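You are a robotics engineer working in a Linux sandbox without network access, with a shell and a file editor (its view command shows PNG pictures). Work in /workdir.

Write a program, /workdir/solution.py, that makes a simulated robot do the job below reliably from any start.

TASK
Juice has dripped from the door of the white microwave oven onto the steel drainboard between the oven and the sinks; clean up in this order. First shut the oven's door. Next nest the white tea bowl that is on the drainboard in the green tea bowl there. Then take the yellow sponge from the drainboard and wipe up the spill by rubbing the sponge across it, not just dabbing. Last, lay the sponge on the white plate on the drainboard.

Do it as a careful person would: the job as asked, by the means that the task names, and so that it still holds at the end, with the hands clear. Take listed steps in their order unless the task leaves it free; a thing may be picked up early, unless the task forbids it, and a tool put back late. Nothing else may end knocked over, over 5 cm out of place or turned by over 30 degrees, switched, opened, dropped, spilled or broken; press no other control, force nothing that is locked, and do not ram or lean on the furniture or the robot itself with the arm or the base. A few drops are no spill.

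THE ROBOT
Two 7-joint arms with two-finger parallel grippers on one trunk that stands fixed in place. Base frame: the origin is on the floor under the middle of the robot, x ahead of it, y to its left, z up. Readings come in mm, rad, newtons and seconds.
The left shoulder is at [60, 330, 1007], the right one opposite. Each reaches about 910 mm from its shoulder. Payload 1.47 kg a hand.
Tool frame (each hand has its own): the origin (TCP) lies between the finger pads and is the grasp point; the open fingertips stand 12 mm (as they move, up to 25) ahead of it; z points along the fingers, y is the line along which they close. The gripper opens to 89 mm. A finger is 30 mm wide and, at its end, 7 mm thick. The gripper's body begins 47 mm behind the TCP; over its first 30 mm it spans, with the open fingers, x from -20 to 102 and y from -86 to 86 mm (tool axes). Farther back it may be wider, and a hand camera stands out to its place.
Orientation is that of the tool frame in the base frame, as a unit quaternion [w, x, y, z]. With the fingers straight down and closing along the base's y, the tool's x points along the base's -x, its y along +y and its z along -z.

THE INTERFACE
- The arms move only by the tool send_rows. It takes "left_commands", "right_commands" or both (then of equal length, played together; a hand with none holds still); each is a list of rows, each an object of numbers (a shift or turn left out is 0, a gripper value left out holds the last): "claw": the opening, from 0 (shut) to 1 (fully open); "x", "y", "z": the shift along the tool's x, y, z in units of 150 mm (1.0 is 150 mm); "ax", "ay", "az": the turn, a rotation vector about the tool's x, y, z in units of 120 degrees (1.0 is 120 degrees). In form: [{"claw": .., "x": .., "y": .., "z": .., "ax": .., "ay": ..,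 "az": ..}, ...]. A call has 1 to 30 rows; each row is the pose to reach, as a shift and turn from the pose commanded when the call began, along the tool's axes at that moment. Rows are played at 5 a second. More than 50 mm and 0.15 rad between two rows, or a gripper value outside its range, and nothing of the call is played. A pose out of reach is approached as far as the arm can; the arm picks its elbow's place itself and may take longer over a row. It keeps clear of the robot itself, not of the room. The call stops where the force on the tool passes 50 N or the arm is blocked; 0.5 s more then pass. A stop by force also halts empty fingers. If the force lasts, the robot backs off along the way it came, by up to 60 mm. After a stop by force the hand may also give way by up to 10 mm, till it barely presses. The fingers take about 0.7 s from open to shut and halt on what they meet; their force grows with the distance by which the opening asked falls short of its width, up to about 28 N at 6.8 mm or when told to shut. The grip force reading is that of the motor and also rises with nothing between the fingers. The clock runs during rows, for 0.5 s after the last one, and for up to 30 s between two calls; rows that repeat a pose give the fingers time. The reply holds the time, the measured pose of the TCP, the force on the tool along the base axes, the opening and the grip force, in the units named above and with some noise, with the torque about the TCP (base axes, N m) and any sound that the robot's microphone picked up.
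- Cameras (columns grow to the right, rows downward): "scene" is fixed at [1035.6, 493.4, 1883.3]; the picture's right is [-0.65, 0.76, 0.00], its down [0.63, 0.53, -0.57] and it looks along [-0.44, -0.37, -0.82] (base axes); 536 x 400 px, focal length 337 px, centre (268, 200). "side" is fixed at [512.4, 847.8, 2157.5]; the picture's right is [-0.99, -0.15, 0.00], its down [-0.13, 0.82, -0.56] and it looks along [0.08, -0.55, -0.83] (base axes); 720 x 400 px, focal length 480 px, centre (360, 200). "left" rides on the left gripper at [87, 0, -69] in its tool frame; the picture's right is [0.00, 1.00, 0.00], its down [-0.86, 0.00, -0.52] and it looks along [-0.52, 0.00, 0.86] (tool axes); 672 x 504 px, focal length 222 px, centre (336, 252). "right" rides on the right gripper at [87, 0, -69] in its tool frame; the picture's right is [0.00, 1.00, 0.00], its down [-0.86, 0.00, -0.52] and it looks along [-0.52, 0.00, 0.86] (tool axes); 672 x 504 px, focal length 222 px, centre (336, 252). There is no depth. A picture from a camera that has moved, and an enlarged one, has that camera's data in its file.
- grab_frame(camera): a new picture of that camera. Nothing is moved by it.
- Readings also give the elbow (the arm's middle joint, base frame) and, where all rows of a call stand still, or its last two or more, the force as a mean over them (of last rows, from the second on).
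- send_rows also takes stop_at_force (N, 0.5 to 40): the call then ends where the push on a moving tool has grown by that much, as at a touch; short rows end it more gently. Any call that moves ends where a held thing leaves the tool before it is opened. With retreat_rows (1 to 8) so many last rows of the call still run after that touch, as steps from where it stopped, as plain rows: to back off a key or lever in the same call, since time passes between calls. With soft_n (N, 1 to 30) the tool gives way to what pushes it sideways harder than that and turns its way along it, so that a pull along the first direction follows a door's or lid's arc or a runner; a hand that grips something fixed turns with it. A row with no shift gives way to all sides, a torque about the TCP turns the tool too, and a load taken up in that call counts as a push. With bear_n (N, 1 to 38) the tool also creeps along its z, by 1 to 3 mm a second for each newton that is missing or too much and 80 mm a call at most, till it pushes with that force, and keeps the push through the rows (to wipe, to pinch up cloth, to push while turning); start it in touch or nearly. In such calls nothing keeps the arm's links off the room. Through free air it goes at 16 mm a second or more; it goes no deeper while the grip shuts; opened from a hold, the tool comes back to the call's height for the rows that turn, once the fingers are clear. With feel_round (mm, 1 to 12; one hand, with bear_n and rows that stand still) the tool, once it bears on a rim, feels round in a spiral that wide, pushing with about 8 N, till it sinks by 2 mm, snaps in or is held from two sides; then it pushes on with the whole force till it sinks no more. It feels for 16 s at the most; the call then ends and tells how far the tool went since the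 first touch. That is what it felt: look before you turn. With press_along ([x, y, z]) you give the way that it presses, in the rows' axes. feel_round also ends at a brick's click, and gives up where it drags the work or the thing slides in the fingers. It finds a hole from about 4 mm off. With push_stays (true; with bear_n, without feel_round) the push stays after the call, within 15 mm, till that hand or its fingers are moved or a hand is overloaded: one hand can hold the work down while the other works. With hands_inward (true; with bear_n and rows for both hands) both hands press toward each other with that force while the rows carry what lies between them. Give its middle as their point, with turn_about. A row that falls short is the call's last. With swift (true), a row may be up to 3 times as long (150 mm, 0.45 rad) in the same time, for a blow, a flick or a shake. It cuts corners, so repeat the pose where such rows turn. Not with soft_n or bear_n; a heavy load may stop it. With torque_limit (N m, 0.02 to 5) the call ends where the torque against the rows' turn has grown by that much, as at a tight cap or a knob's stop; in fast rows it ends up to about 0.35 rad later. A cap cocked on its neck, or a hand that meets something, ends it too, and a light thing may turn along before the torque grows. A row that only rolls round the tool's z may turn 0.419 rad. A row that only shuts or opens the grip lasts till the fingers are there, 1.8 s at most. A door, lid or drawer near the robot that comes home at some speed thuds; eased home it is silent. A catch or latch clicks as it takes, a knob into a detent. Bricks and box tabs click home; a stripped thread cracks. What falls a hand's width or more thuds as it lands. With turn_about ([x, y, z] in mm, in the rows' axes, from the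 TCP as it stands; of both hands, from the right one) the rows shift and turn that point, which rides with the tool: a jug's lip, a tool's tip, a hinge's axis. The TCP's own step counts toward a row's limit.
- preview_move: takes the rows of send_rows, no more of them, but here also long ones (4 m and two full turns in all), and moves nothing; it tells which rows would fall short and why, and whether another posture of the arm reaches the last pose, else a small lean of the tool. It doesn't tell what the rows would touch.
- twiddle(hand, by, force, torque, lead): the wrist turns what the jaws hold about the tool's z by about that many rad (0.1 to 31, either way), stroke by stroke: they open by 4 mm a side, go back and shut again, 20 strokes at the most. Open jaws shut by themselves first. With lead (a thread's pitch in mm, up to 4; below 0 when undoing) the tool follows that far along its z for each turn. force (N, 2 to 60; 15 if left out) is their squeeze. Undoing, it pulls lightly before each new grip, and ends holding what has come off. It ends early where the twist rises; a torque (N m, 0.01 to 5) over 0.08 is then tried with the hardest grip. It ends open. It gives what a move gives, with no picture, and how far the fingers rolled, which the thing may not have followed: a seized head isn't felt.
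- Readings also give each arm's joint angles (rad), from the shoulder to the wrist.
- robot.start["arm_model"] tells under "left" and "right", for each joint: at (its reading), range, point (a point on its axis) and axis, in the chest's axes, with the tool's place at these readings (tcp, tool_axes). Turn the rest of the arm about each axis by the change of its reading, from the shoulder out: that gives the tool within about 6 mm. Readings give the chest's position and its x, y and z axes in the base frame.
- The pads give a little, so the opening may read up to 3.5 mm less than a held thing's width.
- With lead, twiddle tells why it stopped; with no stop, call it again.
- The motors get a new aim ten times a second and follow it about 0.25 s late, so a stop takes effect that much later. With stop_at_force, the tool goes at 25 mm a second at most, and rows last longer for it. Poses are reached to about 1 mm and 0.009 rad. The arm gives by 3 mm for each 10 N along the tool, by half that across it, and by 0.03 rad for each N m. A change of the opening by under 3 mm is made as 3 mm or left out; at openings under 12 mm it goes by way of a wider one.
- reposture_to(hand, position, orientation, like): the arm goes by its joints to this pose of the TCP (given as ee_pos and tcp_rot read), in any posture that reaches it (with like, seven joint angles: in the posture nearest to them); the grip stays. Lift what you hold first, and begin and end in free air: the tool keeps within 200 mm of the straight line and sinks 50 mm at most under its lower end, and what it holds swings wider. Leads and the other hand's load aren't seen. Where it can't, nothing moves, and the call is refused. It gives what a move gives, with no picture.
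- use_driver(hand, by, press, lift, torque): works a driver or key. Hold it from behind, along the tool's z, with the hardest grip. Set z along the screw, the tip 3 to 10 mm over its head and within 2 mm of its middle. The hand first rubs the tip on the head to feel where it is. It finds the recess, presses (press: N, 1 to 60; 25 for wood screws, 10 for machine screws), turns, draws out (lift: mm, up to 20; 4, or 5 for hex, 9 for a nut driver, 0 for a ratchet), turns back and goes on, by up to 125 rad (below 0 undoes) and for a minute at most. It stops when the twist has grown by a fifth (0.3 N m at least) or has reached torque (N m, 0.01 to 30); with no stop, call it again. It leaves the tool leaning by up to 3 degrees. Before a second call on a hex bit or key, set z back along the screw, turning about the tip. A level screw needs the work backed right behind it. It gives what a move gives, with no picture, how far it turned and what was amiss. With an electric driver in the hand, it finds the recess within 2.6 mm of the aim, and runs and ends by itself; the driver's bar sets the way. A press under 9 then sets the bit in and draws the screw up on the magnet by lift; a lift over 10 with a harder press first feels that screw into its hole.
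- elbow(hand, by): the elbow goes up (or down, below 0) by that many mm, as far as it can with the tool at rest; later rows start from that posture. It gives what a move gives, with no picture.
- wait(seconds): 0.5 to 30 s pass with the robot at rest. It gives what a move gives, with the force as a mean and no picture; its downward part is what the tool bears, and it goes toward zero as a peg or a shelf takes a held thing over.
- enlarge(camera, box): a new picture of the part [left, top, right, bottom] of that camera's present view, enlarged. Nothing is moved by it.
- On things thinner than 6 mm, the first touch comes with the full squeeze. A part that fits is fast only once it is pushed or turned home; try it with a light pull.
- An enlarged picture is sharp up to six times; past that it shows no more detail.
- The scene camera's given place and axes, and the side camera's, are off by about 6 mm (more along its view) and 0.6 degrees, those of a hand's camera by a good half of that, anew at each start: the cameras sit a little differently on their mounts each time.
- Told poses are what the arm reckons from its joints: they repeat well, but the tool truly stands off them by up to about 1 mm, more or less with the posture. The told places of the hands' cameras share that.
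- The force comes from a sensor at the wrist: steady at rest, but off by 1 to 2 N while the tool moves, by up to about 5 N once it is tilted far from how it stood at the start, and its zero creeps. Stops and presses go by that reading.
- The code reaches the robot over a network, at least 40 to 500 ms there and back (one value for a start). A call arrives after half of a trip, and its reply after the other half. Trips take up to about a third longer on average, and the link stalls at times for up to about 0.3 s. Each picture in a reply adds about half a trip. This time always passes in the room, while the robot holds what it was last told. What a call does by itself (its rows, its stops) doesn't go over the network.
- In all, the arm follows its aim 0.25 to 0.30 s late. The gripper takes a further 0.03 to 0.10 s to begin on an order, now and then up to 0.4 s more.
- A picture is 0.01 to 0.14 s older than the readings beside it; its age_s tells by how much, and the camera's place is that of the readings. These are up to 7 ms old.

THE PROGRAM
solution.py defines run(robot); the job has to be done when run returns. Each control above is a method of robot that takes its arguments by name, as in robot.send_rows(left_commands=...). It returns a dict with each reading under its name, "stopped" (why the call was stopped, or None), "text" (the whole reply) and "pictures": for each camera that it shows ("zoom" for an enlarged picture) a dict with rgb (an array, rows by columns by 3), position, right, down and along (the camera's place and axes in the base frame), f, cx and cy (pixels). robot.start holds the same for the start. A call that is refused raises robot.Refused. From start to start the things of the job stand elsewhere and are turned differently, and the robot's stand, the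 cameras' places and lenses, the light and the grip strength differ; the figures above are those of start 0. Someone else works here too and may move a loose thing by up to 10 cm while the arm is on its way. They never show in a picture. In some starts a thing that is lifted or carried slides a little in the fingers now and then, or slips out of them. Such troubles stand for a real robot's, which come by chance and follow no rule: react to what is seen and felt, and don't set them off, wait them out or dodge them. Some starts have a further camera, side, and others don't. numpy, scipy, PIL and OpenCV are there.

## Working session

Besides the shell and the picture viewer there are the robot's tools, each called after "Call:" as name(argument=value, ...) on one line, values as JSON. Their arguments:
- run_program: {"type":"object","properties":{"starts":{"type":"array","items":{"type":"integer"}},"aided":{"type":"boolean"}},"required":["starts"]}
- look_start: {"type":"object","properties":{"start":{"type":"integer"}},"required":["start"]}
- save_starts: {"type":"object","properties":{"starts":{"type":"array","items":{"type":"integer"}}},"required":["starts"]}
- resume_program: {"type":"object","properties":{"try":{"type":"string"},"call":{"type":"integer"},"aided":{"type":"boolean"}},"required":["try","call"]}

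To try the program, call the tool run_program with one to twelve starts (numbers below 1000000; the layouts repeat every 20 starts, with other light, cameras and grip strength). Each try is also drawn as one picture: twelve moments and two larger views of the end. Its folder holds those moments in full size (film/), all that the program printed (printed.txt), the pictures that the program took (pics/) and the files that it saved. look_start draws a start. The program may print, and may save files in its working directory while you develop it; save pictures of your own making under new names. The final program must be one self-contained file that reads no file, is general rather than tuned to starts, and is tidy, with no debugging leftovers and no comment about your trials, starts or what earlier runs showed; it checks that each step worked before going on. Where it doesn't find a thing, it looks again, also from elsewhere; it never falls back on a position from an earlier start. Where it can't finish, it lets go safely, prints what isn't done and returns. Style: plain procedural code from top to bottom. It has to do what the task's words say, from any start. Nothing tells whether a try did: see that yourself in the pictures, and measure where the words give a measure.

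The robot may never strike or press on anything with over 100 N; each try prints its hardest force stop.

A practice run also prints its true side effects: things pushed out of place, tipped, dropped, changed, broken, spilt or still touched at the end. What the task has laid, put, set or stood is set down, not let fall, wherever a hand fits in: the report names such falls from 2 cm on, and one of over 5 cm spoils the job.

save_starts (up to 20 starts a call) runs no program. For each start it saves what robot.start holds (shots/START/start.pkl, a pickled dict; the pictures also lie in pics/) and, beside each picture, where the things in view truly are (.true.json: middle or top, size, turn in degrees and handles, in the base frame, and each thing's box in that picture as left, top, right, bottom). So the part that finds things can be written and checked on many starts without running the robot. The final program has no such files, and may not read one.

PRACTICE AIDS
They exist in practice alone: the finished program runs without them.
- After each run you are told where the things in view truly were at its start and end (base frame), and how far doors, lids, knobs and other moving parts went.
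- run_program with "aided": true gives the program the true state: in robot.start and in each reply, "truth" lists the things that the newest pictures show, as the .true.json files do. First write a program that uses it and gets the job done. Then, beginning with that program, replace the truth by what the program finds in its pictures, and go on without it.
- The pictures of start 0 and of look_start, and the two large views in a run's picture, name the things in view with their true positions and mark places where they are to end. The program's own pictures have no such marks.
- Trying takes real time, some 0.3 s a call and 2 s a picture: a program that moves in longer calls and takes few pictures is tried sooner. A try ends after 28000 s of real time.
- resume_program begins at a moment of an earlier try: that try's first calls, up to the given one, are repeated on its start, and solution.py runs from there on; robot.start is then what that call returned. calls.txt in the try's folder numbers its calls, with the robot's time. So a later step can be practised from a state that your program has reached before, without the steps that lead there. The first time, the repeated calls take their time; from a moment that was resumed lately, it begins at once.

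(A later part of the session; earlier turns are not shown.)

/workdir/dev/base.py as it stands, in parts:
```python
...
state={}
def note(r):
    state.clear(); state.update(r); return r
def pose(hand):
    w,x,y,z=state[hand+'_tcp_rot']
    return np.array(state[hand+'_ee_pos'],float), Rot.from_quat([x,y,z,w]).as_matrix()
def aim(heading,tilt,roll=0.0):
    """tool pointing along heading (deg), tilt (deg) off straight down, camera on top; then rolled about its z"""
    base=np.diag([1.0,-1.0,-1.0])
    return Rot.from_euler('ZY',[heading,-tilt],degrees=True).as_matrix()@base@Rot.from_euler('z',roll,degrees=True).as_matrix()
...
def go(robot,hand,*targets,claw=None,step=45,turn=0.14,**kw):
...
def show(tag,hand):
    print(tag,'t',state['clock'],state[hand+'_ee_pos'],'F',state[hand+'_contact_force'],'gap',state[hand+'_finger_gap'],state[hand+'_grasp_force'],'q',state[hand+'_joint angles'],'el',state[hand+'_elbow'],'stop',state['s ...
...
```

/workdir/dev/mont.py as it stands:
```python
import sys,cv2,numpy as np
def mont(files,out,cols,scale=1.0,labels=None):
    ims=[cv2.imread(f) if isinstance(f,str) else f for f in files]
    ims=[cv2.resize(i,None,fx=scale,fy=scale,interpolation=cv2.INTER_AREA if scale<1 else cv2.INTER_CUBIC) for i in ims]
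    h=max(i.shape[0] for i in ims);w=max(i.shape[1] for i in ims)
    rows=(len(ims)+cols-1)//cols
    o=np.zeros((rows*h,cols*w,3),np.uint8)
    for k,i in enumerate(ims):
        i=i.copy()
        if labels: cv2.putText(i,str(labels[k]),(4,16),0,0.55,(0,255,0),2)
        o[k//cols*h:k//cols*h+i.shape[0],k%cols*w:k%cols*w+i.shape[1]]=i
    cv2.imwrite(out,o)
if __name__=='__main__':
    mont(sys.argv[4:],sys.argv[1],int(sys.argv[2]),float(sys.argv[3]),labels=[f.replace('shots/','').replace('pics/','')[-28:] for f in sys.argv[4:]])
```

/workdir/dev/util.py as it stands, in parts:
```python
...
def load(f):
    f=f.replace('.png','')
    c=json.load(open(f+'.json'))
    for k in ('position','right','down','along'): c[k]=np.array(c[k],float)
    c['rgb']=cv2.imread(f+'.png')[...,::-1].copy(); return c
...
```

View /workdir/dev/m1.png

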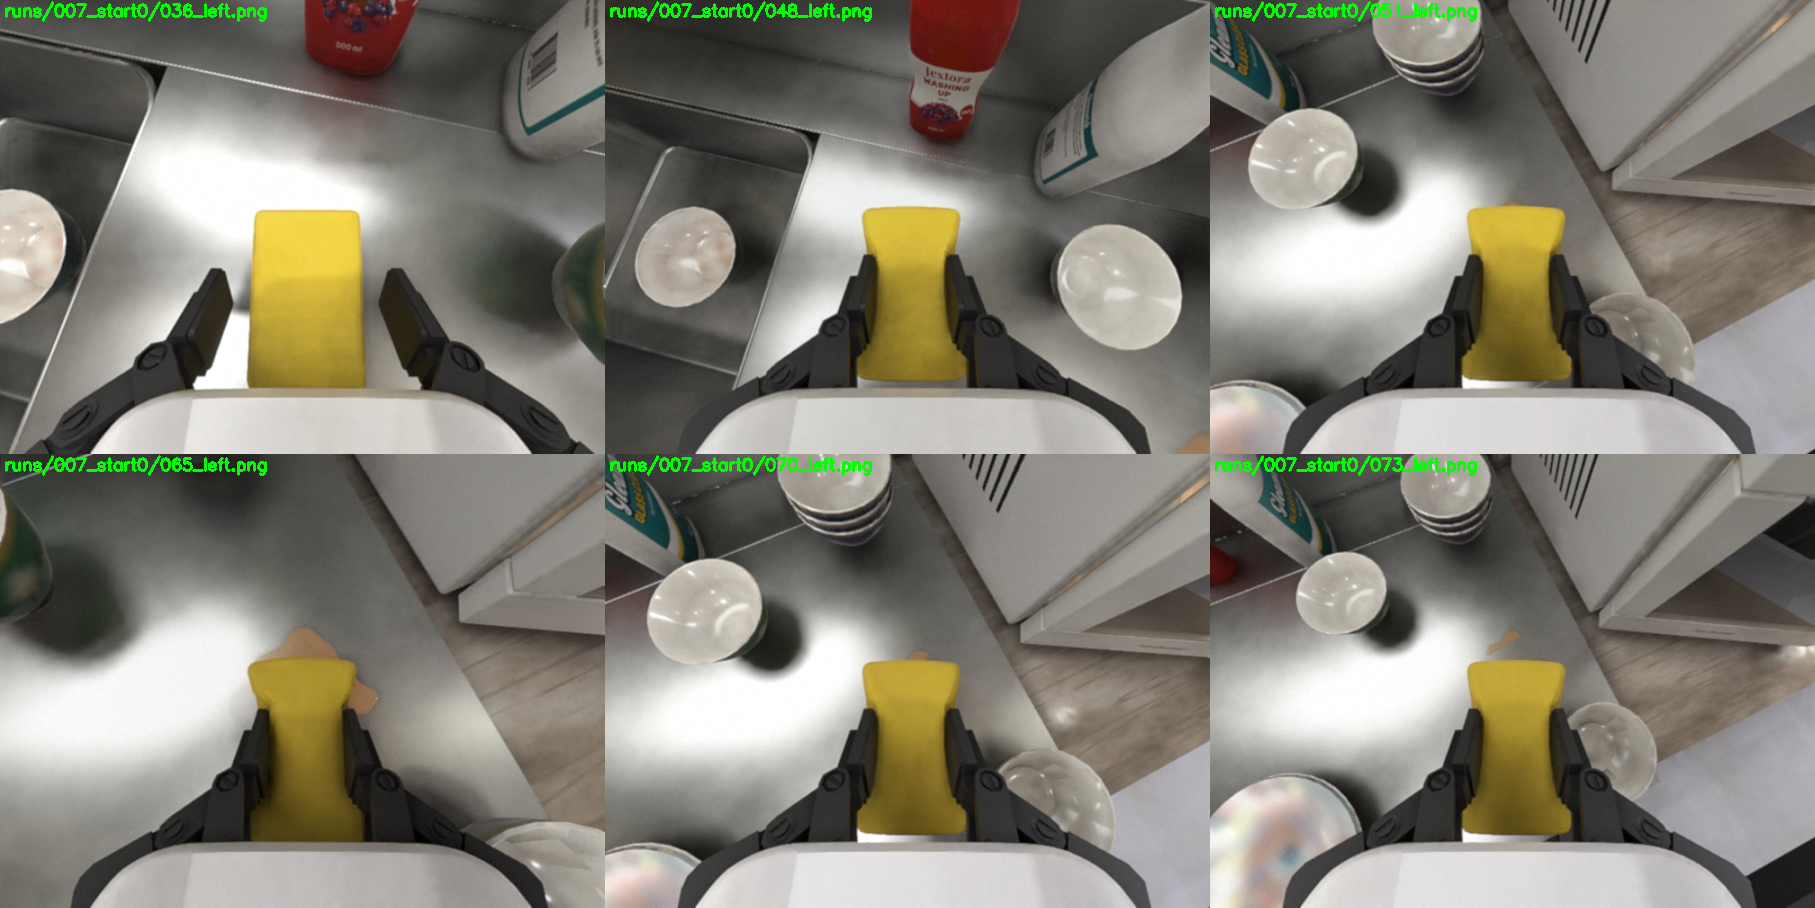

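```bash
cd /workdir; python3 - <<'E'
import pickle
for i in range(20):
    s=pickle.load(open(f'shots/{i}/start.pkl','rb')); print(i,s['left_joint angles'],s['right_joint angles'],s['left_tcp_rot'],s['right_tcp_rot'])
E
cat > dev/e6.py <<'E'
def run(robot):
    note(robot.start)
    for hand,y in (('right',-450),('left',200)):
        p,R=pose(hand); s=-90 if (state[hand+'_joint angles'][6]>0)==(hand=='right') else 90
        if hand=='left':
            go(robot,'left',([400,140,1120],aim(0,20,180)),([430,120,1050],aim(0,42,180))); show('low','left')
            robot.grab_frame(camera='left')
            go(robot,'left',([400,140,1120],aim(0,20,180)))
        go(robot,hand,([400,y,1220],aim(s,0)),([440,y,1220],aim(0,20)),claw=0)
        if hand=='right':
            go(robot,'right',([500,-330,1250],aim(0,38))); show('e','right')
            robot.grab_frame(camera='right')
            go(robot,'right',([400,-450,1220],aim(0,20)))
    go(robot,'left',([450,100,1100],aim(0,55))); show('a','left'); robot.grab_frame(camera='left')
    go(robot,'left',([530,280,1180],aim(0,38))); show('b','left'); robot.grab_frame(camera='left')
E
cat dev/base.py dev/e6.py > solution.py
```

```text
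0 [1.182, -0.389, -0.456, 1.777, -0.169, 1.712, -2.412] [-0.475, -0.204, -0.232, 1.646, -0.045, 1.695, 2.433] [0.001, 0.002, 1.0, -0.001] [0.0, 0.0, 1.0, 0.0]
1 [1.52, -0.599, -0.838, 1.958, -0.429, 1.607, -2.384] [-0.585, -0.258, -0.164, 1.901, -0.042, 1.494, 2.402] [-0.001, 0.002, 1.0, -0.001] [0.0, -0.001, 1.0, 0.0]
2 [0.88, -0.298, -0.216, 1.892, -0.063, 1.543, -2.464] [-0.37, -0.227, -0.433, 1.669, -0.094, 1.681, 2.339] [0.0, -0.001, 1.0, 0.0] [0.0, 0.0, 1.0, 0.001]
3 [0.85, -0.276, -0.182, 1.997, -0.052, 1.415, -2.457] [-0.785, -0.267, -0.143, 1.977, -0.038, 1.426, 2.222] [0.002, 0.001, 1.0, 0.0] [0.0, 0.0, 1.0, -0.001]
4 [0.906, -0.244, -0.239, 1.66, -0.058, 1.719, -2.475] [-0.538, -0.216, -0.227, 1.695, -0.049, 1.658, 2.379] [0.001, 0.0, 1.0, 0.0] [0.0, 0.001, 1.0, 0.0]
5 [1.194, -0.41, -0.464, 1.831, -0.18, 1.681, -2.4] [-0.445, -0.232, -0.337, 1.717, -0.075, 1.644, 2.361] [0.0, 0.001, 1.0, 0.0] [0.0, 0.0, 1.0, 0.001]
6 [0.834, -0.407, -0.216, 1.998, -0.086, 1.541, -2.505] [-0.585, 0.129, -0.141, 1.623, 0.019, 1.391, 2.414] [0.0, 0.0, 1.0, 0.0] [0.0, 0.0, 1.0, 0.0]
7 [1.189, -0.637, -0.475, 2.065, -0.276, 1.655, -2.368] [-0.586, 0.129, -0.141, 1.623, 0.019, 1.391, 2.412] [0.0, 0.0, 1.0, 0.0] [0.0, 0.0, 1.0, 0.0]
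8 [0.935, -0.398, -0.286, 1.974, -0.11, 1.55, -2.47] [-0.857, -0.253, -0.012, 1.895, -0.002, 1.499, 2.274] [0.001, 0.001, 1.0, 0.0] [0.0, 0.001, 1.0, 0.0]
9 [0.852, -0.304, -0.199, 1.857, -0.059, 1.583, -2.482] [-0.527, -0.246, -0.213, 1.817, -0.052, 1.566, 2.409] [0.0, 0.0, 1.0, 0.0] [-0.001, 0.001, 1.0, 0.0]
10 [1.311, -0.562, -0.541, 1.953, -0.279, 1.681, -2.332] [-0.614, -0.26, -0.138, 1.922, -0.035, 1.478, 2.396] [0.0, 0.001, 1.0, 0.0] [0.0, 0.0, 1.0, 0.0]
11 [0.878, -0.26, -0.213, 1.733, -0.056, 1.662, -2.475] [-0.78, -0.229, -0.098, 1.759, -0.023, 1.609, 2.265] [0.001, 0.001, 1.0, 0.0] [0.0, 0.0, 1.0, 0.0]
12 [0.878, -0.429, -0.257, 2.042, -0.106, 1.517, -2.491] [-0.777, -0.253, -0.016, 1.902, -0.003, 1.494, 2.353] [0.0, 0.0, 1.0, 0.0] [-0.001, 0.001, 1.0, 0.0]
13 [0.833, -0.295, -0.176, 1.969, -0.051, 1.464, -2.471] [-0.442, -0.237, -0.319, 1.747, -0.073, 1.621, 2.384] [0.0, 0.0, 1.0, 0.0] [0.0, 0.0, 1.0, 0.0]
14 [1.105, -0.405, -0.412, 1.97, -0.159, 1.546, -2.414] [-0.654, -0.251, -0.059, 1.885, -0.014, 1.511, 2.433] [0.0, 0.0, 1.0, 0.0] [-0.001, 0.001, 1.0, 0.001]
15 [0.892, -0.29, -0.234, 1.738, -0.066, 1.686, -2.484] [-0.749, -0.253, -0.035, 1.888, -0.009, 1.504, 2.36] [0.0, 0.001, 1.0, 0.0] [0.0, 0.0, 1.0, 0.0]
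16 [0.778, -0.244, -0.108, 1.922, -0.026, 1.461, -2.464] [1.337, -0.777, -0.679, 2.005, -0.464, 1.766, -2.423] [0.001, 0.0, 1.0, 0.0] [0.0, 0.001, 1.0, 0.001]
17 [0.915, -0.251, -0.248, 1.651, -0.061, 1.737, -2.478] [-0.513, -0.237, -0.229, 1.784, -0.051, 1.59, 2.409] [-0.001, 0.001, 1.0, 0.001] [0.001, 0.002, 1.0, 0.002]
18 [0.824, -0.272, -0.164, 1.85, -0.044, 1.559, -2.477] [-0.539, -0.213, -0.237, 1.681, -0.049, 1.67, 2.367] [0.0, 0.0, 1.0, 0.0] [0.0, 0.0, 1.0, 0.001]
19 [1.119, -0.374, -0.604, 2.012, -0.211, 1.443, -2.569] [-0.637, -0.255, -0.138, 1.88, -0.035, 1.513, 2.374] [0.0, 0.001, 1.0, 0.0] [0.0, 0.001, 1.0, 0.0]
```

Call:
run_program(starts=[23,36], aided=true)

```text
start 23: the program ran to its end; ended at 26 s after 14 calls; force stops 0; side effects: none; picture: runs/008_start23/film.png
truly, at the start (base frame, mm): microwave door middle [650.0, -403.0, 946.0], turned to 30.0 degrees (shut 0.0, open 100.0); tea bowl middle [582.0, -114.0, 877.0], turned 83.0 degrees; tea bowl middle [780.0, 96.0, 877.0], turned -125.0 degrees; sponge middle [880.0, 270.0, 868.0]; plate middle [623.0, 329.0, 864.0], turned -35.0 degrees
truly, at the end (base frame, mm): microwave door middle [650.0, -403.0, 946.0], turned to 30.0 degrees (shut 0.0, open 100.0); tea bowl middle [582.0, -114.0, 877.0], turned 83.0 degrees; tea bowl middle [780.0, 96.0, 877.0], turned -125.0 degrees; sponge middle [880.0, 270.0, 868.0]; plate middle [623.0, 329.0, 864.0], turned -35.0 degrees; microwave power dial middle [710.0, -649.0, 999.0], turned to 180.0 degrees (shut 0.0, open 180.0)
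truly, parts that move: microwave door turns from 0 (shut) to 100 (open) degrees: 30 at the start, 30 to 30 on the way, 30 at the end; microwave power dial turns from 0 (shut) to 180 (open) degrees: 180 at the start, 180 to 180 on the way, 180 at the end; glasswasher program dial turns from 0 (shut) to 240 (open) degrees: 0 at the start, 0 to 0 on the way, 0 at the end
e t 8.0 [499.6, -329.9, 1249.7] F [0.9, 1.0, 0.2] gap 0.0 18.9 q [0.428, -0.567, -0.276, 1.997, -0.274, 1.044, 0.202] el [-38.0, -390.9, 1281.0] stop None []
low t 12.6 [429.5, 120.2, 1049.8] F [0.3, -0.4, 0.7] gap 88.8 0.0 q [0.585, -0.578, 0.066, 2.574, -0.674, 0.639, -2.046] el [-39.2, 391.0, 1281.1] stop None []
a t 22.9 [449.0, 100.7, 1100.8] F [0.3, -0.4, 0.4] gap 0.0 22.8 q [-0.044, -0.728, 0.632, 2.576, -0.302, 0.374, 0.869] el [-101.9, 292.2, 1253.9] stop None []
b t 25.3 [530.8, 280.0, 1178.1] F [0.4, -0.8, 0.6] gap 0.0 22.9 q [0.14, -0.475, -0.005, 2.169, -0.11, 0.791, 0.183] el [-25.9, 342.0, 1292.1] stop None []

start 36: the program ran to its end; ended at 24 s after 14 calls; force stops 0; side effects: none; picture: runs/008_start36/film.png
truly, at the start (base frame, mm): microwave door middle [650.0, -353.0, 946.0], turned to 30.0 degrees (shut 0.0, open 100.0); tea bowl middle [568.0, -88.0, 877.0], turned 28.0 degrees; tea bowl middle [886.0, 180.0, 877.0], turned 80.0 degrees; sponge middle [880.0, 320.0, 868.0]; plate middle [604.0, 335.0, 864.0], turned 152.0 degrees; microwave power dial middle [710.0, -599.0, 999.0], turned to 180.0 degrees (shut 0.0, open 180.0)
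truly, at the end (base frame, mm): microwave door middle [650.0, -353.0, 946.0], turned to 30.0 degrees (shut 0.0, open 100.0); tea bowl middle [568.0, -88.0, 877.0], turned 28.0 degrees; tea bowl middle [886.0, 180.0, 877.0], turned 80.0 degrees; sponge middle [880.0, 320.0, 868.0]; plate middle [604.0, 335.0, 864.0], turned 152.0 degrees; microwave power dial middle [710.0, -599.0, 999.0], turned to 180.0 degrees (shut 0.0, open 180.0)
truly, parts that move: microwave door turns from 0 (shut) to 100 (open) degrees: 30 at the start, 30 to 30 on the way, 30 at the end; microwave power dial turns from 0 (shut) to 180 (open) degrees: 180 at the start, 180 to 180 on the way, 180 at the end; microwave timer dial turns from 0 (shut) to 300 (open) degrees: 0 at the start, 0 to 0 on the way, 0 at the end; glasswasher program dial turns from 0 (shut) to 240 (open) degrees: 0 at the start, 0 to 0 on the way, 0 at the end; glasswasher start button slides from 0 (shut) to 2 (open) mm: -0 at the start, -0 to -0 on the way, -0 at the end
e t 7.8 [499.6, -330.1, 1250.0] F [-0.3, -0.3, -0.4] gap 0.0 22.7 q [0.08, -0.538, -0.051, 2.005, -0.056, 1.012, 0.045] el [-44.9, -341.1, 1285.1] stop None []
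low t 11.6 [429.7, 120.8, 1050.7] F [-1.5, 1.2, 0.1] gap 88.8 0.0 q [0.688, -0.574, -0.024, 2.564, -0.738, 0.677, -1.998] el [-28.0, 404.1, 1281.1] stop None []
a t 21.4 [450.3, 100.8, 1099.8] F [-1.8, 1.5, 0.4] gap 0.0 22.4 q [0.031, -0.684, 0.562, 2.564, -0.454, 0.396, 0.984] el [-92.1, 306.8, 1262.0] stop None []
b t 23.5 [530.2, 279.9, 1179.5] F [-1.2, 1.1, 0.6] gap 0.0 22.9 q [0.246, -0.478, -0.086, 2.162, -0.185, 0.803, 0.239] el [-24.3, 356.1, 1290.9] stop None []
```

```bash
cd /workdir; ls runs; python3 dev/mont.py dev/m1.png 4 0.72 $(ls runs/008_start23/pics/*.png | grep -v /000_) $(ls runs/008_start36/pics/*.png | grep -v /000_)
```

```text
002_start0
003_start0
004_start0
005_start0
006_start0
007_start0
008_start23
008_start36
```

View /workdir/dev/m1.png

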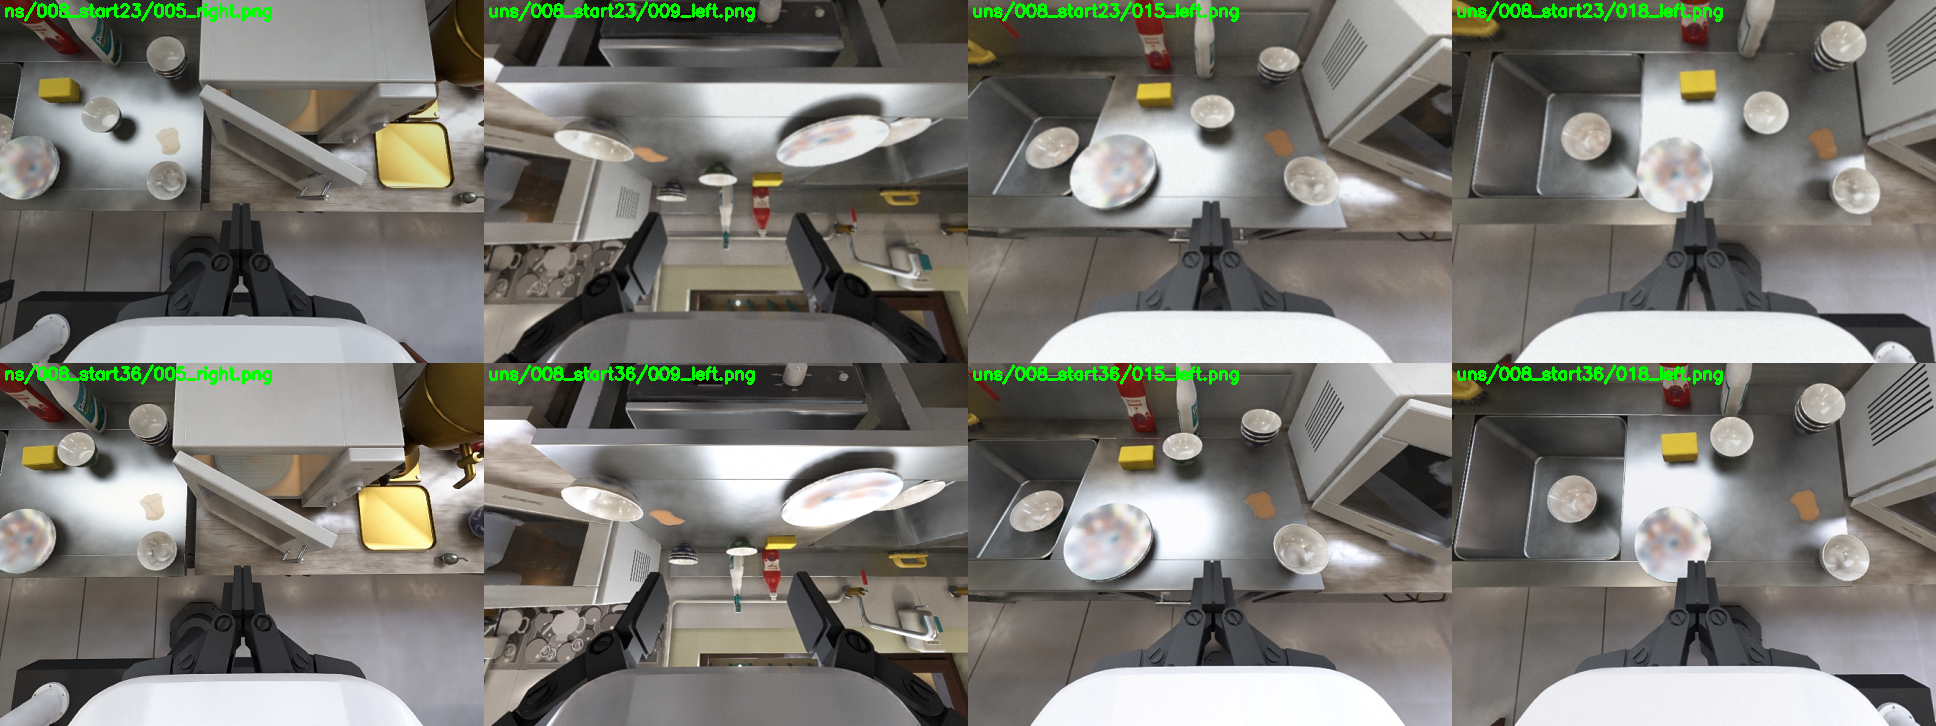

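```bash
cd /workdir; sed -i "s/; show('[a-z]*','[a-z]*')//" dev/e6.py; cat dev/base.py dev/e6.py > solution.py; grep -c show dev/e6.py
```

```text
0
```

Call:
run_program(starts=[21,22,25,26,27,29,31,38], aided=true)

```text
start 21: the program ran to its end; ended at 23 s after 14 calls; force stops 0; side effects: none; picture: runs/009_start21/film.png
truly, at the start (base frame, mm): microwave door middle [650.0, -303.0, 946.0], turned to 30.0 degrees (shut 0.0, open 100.0); tea bowl middle [705.0, 185.0, 877.0], turned 169.0 degrees; tea bowl middle [886.0, 190.0, 877.0], turned 2.0 degrees; sponge middle [880.0, 370.0, 868.0]; plate middle [593.0, 388.0, 864.0], turned -95.0 degrees; microwave power dial middle [710.0, -549.0, 999.0], turned to 180.0 degrees (shut 0.0, open 180.0); microwave timer dial middle [710.0, -549.0, 902.0], turned to 0.0 degrees (shut 0.0, open 300.0)
truly, at the end (base frame, mm): microwave door middle [650.0, -303.0, 946.0], turned to 30.0 degrees (shut 0.0, open 100.0); tea bowl middle [705.0, 185.0, 877.0], turned 169.0 degrees; tea bowl middle [886.0, 190.0, 877.0], turned 2.0 degrees; sponge middle [880.0, 370.0, 868.0]; plate middle [593.0, 388.0, 864.0], turned -95.0 degrees; microwave power dial middle [710.0, -549.0, 999.0], turned to 180.0 degrees (shut 0.0, open 180.0)
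truly, parts that move: microwave door turns from 0 (shut) to 100 (open) degrees: 30 at the start, 30 to 30 on the way, 30 at the end; microwave power dial turns from 0 (shut) to 180 (open) degrees: 180 at the start, 180 to 180 on the way, 180 at the end; microwave timer dial turns from 0 (shut) to 300 (open) degrees: 0 at the start, 0 to 0 on the way, 0 at the end; glasswasher program dial turns from 0 (shut) to 240 (open) degrees: 0 at the start, 0 to 0 on the way, 0 at the end; glasswasher start button slides from 0 (shut) to 2 (open) mm: -0 at the start, -0 to -0 on the way, -0 at the end

start 22: the program ran to its end; ended at 22 s after 14 calls; force stops 0; side effects: none; picture: runs/009_start22/film.png
truly, at the start (base frame, mm): microwave door middle [650.0, -353.0, 946.0], turned to 30.0 degrees (shut 0.0, open 100.0); tea bowl middle [539.0, -65.0, 877.0], turned -173.0 degrees; tea bowl middle [830.0, 110.0, 877.0], turned -102.0 degrees; sponge middle [880.0, 320.0, 868.0]; plate middle [679.0, 356.0, 864.0], turned 4.0 degrees; microwave power dial middle [710.0, -599.0, 999.0], turned to 180.0 degrees (shut 0.0, open 180.0)
truly, at the end (base frame, mm): microwave door middle [650.0, -353.0, 946.0], turned to 30.0 degrees (shut 0.0, open 100.0); tea bowl middle [539.0, -65.0, 877.0], turned -173.0 degrees; tea bowl middle [830.0, 110.0, 877.0], turned -102.0 degrees; sponge middle [880.0, 320.0, 868.0]; plate middle [679.0, 356.0, 864.0], turned 4.0 degrees; microwave power dial middle [710.0, -599.0, 999.0], turned to 180.0 degrees (shut 0.0, open 180.0)
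truly, parts that move: microwave door turns from 0 (shut) to 100 (open) degrees: 30 at the start, 30 to 30 on the way, 30 at the end; microwave power dial turns from 0 (shut) to 180 (open) degrees: 180 at the start, 180 to 180 on the way, 180 at the end; microwave timer dial turns from 0 (shut) to 300 (open) degrees: 0 at the start, 0 to 0 on the way, 0 at the end; water heater switch turns from 0 (shut) to 90 (open) degrees: 0 at the start, 0 to 0 on the way, 0 at the end; glasswasher program dial turns from 0 (shut) to 240 (open) degrees: 0 at the start, 0 to 0 on the way, 0 at the end; glasswasher start button slides from 0 (shut) to 2 (open) mm: -0 at the start, -0 to -0 on the way, -0 at the end

start 25: the program ran to its end; ended at 24 s after 14 calls; force stops 0; side effects: none; picture: runs/009_start25/film.png
truly, at the start (base frame, mm): microwave door middle [650.0, -353.0, 946.0], turned to 30.0 degrees (shut 0.0, open 100.0); tea bowl middle [661.0, 132.0, 877.0], turned -16.0 degrees; tea bowl middle [830.0, 110.0, 877.0], turned -102.0 degrees; sponge middle [880.0, 320.0, 868.0]; plate middle [635.0, 366.0, 864.0], turned 78.0 degrees; microwave power dial middle [710.0, -599.0, 999.0], turned to 180.0 degrees (shut 0.0, open 180.0)
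truly, at the end (base frame, mm): microwave door middle [650.0, -353.0, 946.0], turned to 30.0 degrees (shut 0.0, open 100.0); tea bowl middle [661.0, 132.0, 877.0], turned -16.0 degrees; tea bowl middle [830.0, 110.0, 877.0], turned -102.0 degrees; sponge middle [880.0, 320.0, 868.0]; plate middle [635.0, 366.0, 864.0], turned 78.0 degrees; microwave power dial middle [710.0, -599.0, 999.0], turned to 180.0 degrees (shut 0.0, open 180.0)
truly, parts that move: microwave door turns from 0 (shut) to 100 (open) degrees: 30 at the start, 30 to 30 on the way, 30 at the end; microwave power dial turns from 0 (shut) to 180 (open) degrees: 180 at the start, 180 to 180 on the way, 180 at the end; microwave timer dial turns from 0 (shut) to 300 (open) degrees: 0 at the start, 0 to 0 on the way, 0 at the end; glasswasher program dial turns from 0 (shut) to 240 (open) degrees: 0 at the start, 0 to 0 on the way, 0 at the end; glasswasher start button slides from 0 (shut) to 2 (open) mm: -0 at the start, -0 to -0 on the way, -0 at the end

start 26: the program ran to its end; ended at 23 s after 14 calls; force stops 0; side effects: none; picture: runs/009_start26/film.png
truly, at the start (base frame, mm): microwave door middle [650.0, -253.0, 946.0], turned to 30.0 degrees (shut 0.0, open 100.0); tea bowl middle [591.0, 155.0, 877.0], turned 111.0 degrees; tea bowl middle [807.0, 297.0, 877.0], turned -2.0 degrees; sponge middle [880.0, 420.0, 868.0]; plate middle [621.0, 423.0, 864.0], turned -91.0 degrees; microwave power dial middle [710.0, -499.0, 999.0], turned to 180.0 degrees (shut 0.0, open 180.0); samovar tap key middle [770.0, -780.0, 1053.0], turned to 0.0 degrees (shut 0.0, open 90.0); microwave timer dial middle [710.0, -499.0, 902.0], turned to 0.0 degrees (shut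 0.0, open 300.0); filled tea ball middle [540.0, -930.0, 837.0], turned 180.0 degrees; samovar drip tray middle [690.0, -780.0, 811.0], turned -90.0 degrees; samovar switch middle [804.0, -713.0, 857.0], turned to 0.0 degrees (shut 0.0, open 90.0)
truly, at the end (base frame, mm): microwave door middle [650.0, -253.0, 946.0], turned to 30.0 degrees (shut 0.0, open 100.0); tea bowl middle [591.0, 155.0, 877.0], turned 111.0 degrees; tea bowl middle [807.0, 297.0, 877.0], turned -2.0 degrees; sponge middle [880.0, 420.0, 868.0]; plate middle [621.0, 423.0, 864.0], turned -91.0 degrees; microwave power dial middle [710.0, -499.0, 999.0], turned to 180.0 degrees (shut 0.0, open 180.0); microwave timer dial middle [710.0, -499.0, 902.0], turned to 0.0 degrees (shut 0.0, open 300.0)
truly, parts that move: microwave door turns from 0 (shut) to 100 (open) degrees: 30 at the start, 30 to 30 on the way, 30 at the end; microwave power dial turns from 0 (shut) to 180 (open) degrees: 180 at the start, 180 to 180 on the way, 180 at the end; samovar tap key turns from 0 (shut) to 90 (open) degrees: 0 at the start, 0 to 0 on the way, 0 at the end; microwave timer dial turns from 0 (shut) to 300 (open) degrees: 0 at the start, 0 to 0 on the way, 0 at the end; samovar switch turns from 0 (shut) to 90 (open) degrees: 0 at the start, 0 to 0 on the way, 0 at the end; glasswasher start button slides from 0 (shut) to 2 (open) mm: -0 at the start, -0 to -0 on the way, -0 at the end

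start 27: the program ran to its end; ended at 23 s after 14 calls; force stops 0; side effects: none; picture: runs/009_start27/film.png
truly, at the start (base frame, mm): microwave door middle [650.0, -253.0, 946.0], turned to 30.0 degrees (shut 0.0, open 100.0); tea bowl middle [614.0, 175.0, 877.0], turned 76.0 degrees; tea bowl middle [893.0, 223.0, 877.0], turned -76.0 degrees; sponge middle [880.0, 420.0, 868.0]; plate middle [696.0, 468.0, 864.0], turned -172.0 degrees; microwave power dial middle [710.0, -499.0, 999.0], turned to 180.0 degrees (shut 0.0, open 180.0); samovar tap key middle [770.0, -780.0, 1053.0], turned to 0.0 degrees (shut 0.0, open 90.0); microwave timer dial middle [710.0, -499.0, 902.0], turned to 0.0 degrees (shut 0.0, open 300.0); filled tea ball middle [540.0, -930.0, 837.0], turned 180.0 degrees; samovar drip tray middle [690.0, -780.0, 811.0], turned -90.0 degrees; samovar switch middle [804.0, -713.0, 857.0], turned to 0.0 degrees (shut 0.0, open 90.0)
truly, at the end (base frame, mm): microwave door middle [650.0, -253.0, 946.0], turned to 30.0 degrees (shut 0.0, open 100.0); tea bowl middle [614.0, 175.0, 877.0], turned 76.0 degrees; tea bowl middle [893.0, 223.0, 877.0], turned -76.0 degrees; sponge middle [880.0, 420.0, 868.0]; plate middle [696.0, 468.0, 864.0], turned -172.0 degrees; microwave power dial middle [710.0, -499.0, 999.0], turned to 180.0 degrees (shut 0.0, open 180.0); microwave timer dial middle [710.0, -499.0, 902.0], turned to 0.0 degrees (shut 0.0, open 300.0)
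truly, parts that move: microwave door turns from 0 (shut) to 100 (open) degrees: 30 at the start, 30 to 30 on the way, 30 at the end; microwave power dial turns from 0 (shut) to 180 (open) degrees: 180 at the start, 180 to 180 on the way, 180 at the end; samovar tap key turns from 0 (shut) to 90 (open) degrees: 0 at the start, 0 to 0 on the way, 0 at the end; microwave timer dial turns from 0 (shut) to 300 (open) degrees: 0 at the start, 0 to 0 on the way, 0 at the end; samovar switch turns from 0 (shut) to 90 (open) degrees: 0 at the start, 0 to 0 on the way, 0 at the end; glasswasher start button slides from 0 (shut) to 2 (open) mm: -0 at the start, -0 to -0 on the way, -0 at the end

start 29: the program ran to its end; ended at 26 s after 14 calls; force stops 0; side effects: none; picture: runs/009_start29/film.png
truly, at the start (base frame, mm): microwave door middle [650.0, -303.0, 946.0], turned to 30.0 degrees (shut 0.0, open 100.0); tea bowl middle [537.0, 171.0, 877.0], turned -94.0 degrees; tea bowl middle [714.0, 188.0, 877.0], turned -23.0 degrees; sponge middle [880.0, 370.0, 868.0]; plate middle [603.0, 409.0, 864.0], turned -82.0 degrees; microwave power dial middle [710.0, -549.0, 999.0], turned to 180.0 degrees (shut 0.0, open 180.0); microwave timer dial middle [710.0, -549.0, 902.0], turned to 0.0 degrees (shut 0.0, open 300.0)
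truly, at the end (base frame, mm): microwave door middle [650.0, -303.0, 946.0], turned to 30.0 degrees (shut 0.0, open 100.0); tea bowl middle [537.0, 171.0, 877.0], turned -94.0 degrees; tea bowl middle [714.0, 188.0, 877.0], turned -23.0 degrees; sponge middle [880.0, 370.0, 868.0]; plate middle [603.0, 409.0, 864.0], turned -82.0 degrees; microwave power dial middle [710.0, -549.0, 999.0], turned to 180.0 degrees (shut 0.0, open 180.0)
truly, parts that move: microwave door turns from 0 (shut) to 100 (open) degrees: 30 at the start, 30 to 30 on the way, 30 at the end; microwave power dial turns from 0 (shut) to 180 (open) degrees: 180 at the start, 180 to 180 on the way, 180 at the end; microwave timer dial turns from 0 (shut) to 300 (open) degrees: 0 at the start, 0 to 0 on the way, 0 at the end; glasswasher program dial turns from 0 (shut) to 240 (open) degrees: 0 at the start, 0 to 0 on the way, 0 at the end; glasswasher start button slides from 0 (shut) to 2 (open) mm: -0 at the start, -0 to -0 on the way, -0 at the end

start 31: the program ran to its end; ended at 25 s after 14 calls; force stops 0; side effects: none; picture: runs/009_start31/film.png
truly, at the start (base frame, mm): microwave door middle [650.0, -353.0, 946.0], turned to 30.0 degrees (shut 0.0, open 100.0); tea bowl middle [552.0, 13.0, 877.0], turned -63.0 degrees; tea bowl middle [773.0, 89.0, 877.0], turned -94.0 degrees; sponge middle [880.0, 320.0, 868.0]; plate middle [630.0, 281.0, 864.0], turned 80.0 degrees; microwave power dial middle [710.0, -599.0, 999.0], turned to 180.0 degrees (shut 0.0, open 180.0)
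truly, at the end (base frame, mm): microwave door middle [650.0, -353.0, 946.0], turned to 30.0 degrees (shut 0.0, open 100.0); tea bowl middle [552.0, 13.0, 877.0], turned -63.0 degrees; tea bowl middle [773.0, 89.0, 877.0], turned -94.0 degrees; sponge middle [880.0, 320.0, 868.0]; plate middle [630.0, 281.0, 864.0], turned 80.0 degrees; microwave power dial middle [710.0, -599.0, 999.0], turned to 180.0 degrees (shut 0.0, open 180.0)
truly, parts that move: microwave door turns from 0 (shut) to 100 (open) degrees: 30 at the start, 30 to 30 on the way, 30 at the end; microwave power dial turns from 0 (shut) to 180 (open) degrees: 180 at the start, 180 to 180 on the way, 180 at the end; microwave timer dial turns from 0 (shut) to 300 (open) degrees: 0 at the start, 0 to 0 on the way, 0 at the end; glasswasher program dial turns from 0 (shut) to 240 (open) degrees: 0 at the start, 0 to 0 on the way, 0 at the end; glasswasher start button slides from 0 (shut) to 2 (open) mm: -0 at the start, -0 to -0 on the way, -0 at the end

start 38: the program ran to its end; ended at 22 s after 14 calls; force stops 0; side effects: none; picture: runs/009_start38/film.png
truly, at the start (base frame, mm): microwave door middle [650.0, -303.0, 946.0], turned to 30.0 degrees (shut 0.0, open 100.0); tea bowl middle [562.0, 20.0, 877.0], turned 164.0 degrees; tea bowl middle [728.0, 160.0, 877.0], turned 4.0 degrees; sponge middle [880.0, 370.0, 868.0]; plate middle [700.0, 368.0, 864.0], turned 77.0 degrees; microwave power dial middle [710.0, -549.0, 999.0], turned to 180.0 degrees (shut 0.0, open 180.0); microwave timer dial middle [710.0, -549.0, 902.0], turned to 0.0 degrees (shut 0.0, open 300.0)
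truly, at the end (base frame, mm): microwave door middle [650.0, -303.0, 946.0], turned to 30.0 degrees (shut 0.0, open 100.0); tea bowl middle [562.0, 20.0, 877.0], turned 164.0 degrees; tea bowl middle [728.0, 160.0, 877.0], turned 4.0 degrees; sponge middle [880.0, 370.0, 868.0]; plate middle [700.0, 368.0, 864.0], turned 77.0 degrees; microwave power dial middle [710.0, -549.0, 999.0], turned to 180.0 degrees (shut 0.0, open 180.0)
truly, parts that move: microwave door turns from 0 (shut) to 100 (open) degrees: 30 at the start, 30 to 30 on the way, 30 at the end; microwave power dial turns from 0 (shut) to 180 (open) degrees: 180 at the start, 180 to 180 on the way, 180 at the end; microwave timer dial turns from 0 (shut) to 300 (open) degrees: 0 at the start, 0 to 0 on the way, 0 at the end; glasswasher program dial turns from 0 (shut) to 240 (open) degrees: 0 at the start, 0 to 0 on the way, 0 at the end; glasswasher start button slides from 0 (shut) to 2 (open) mm: -0 at the start, -0 to -0 on the way, -0 at the end
```

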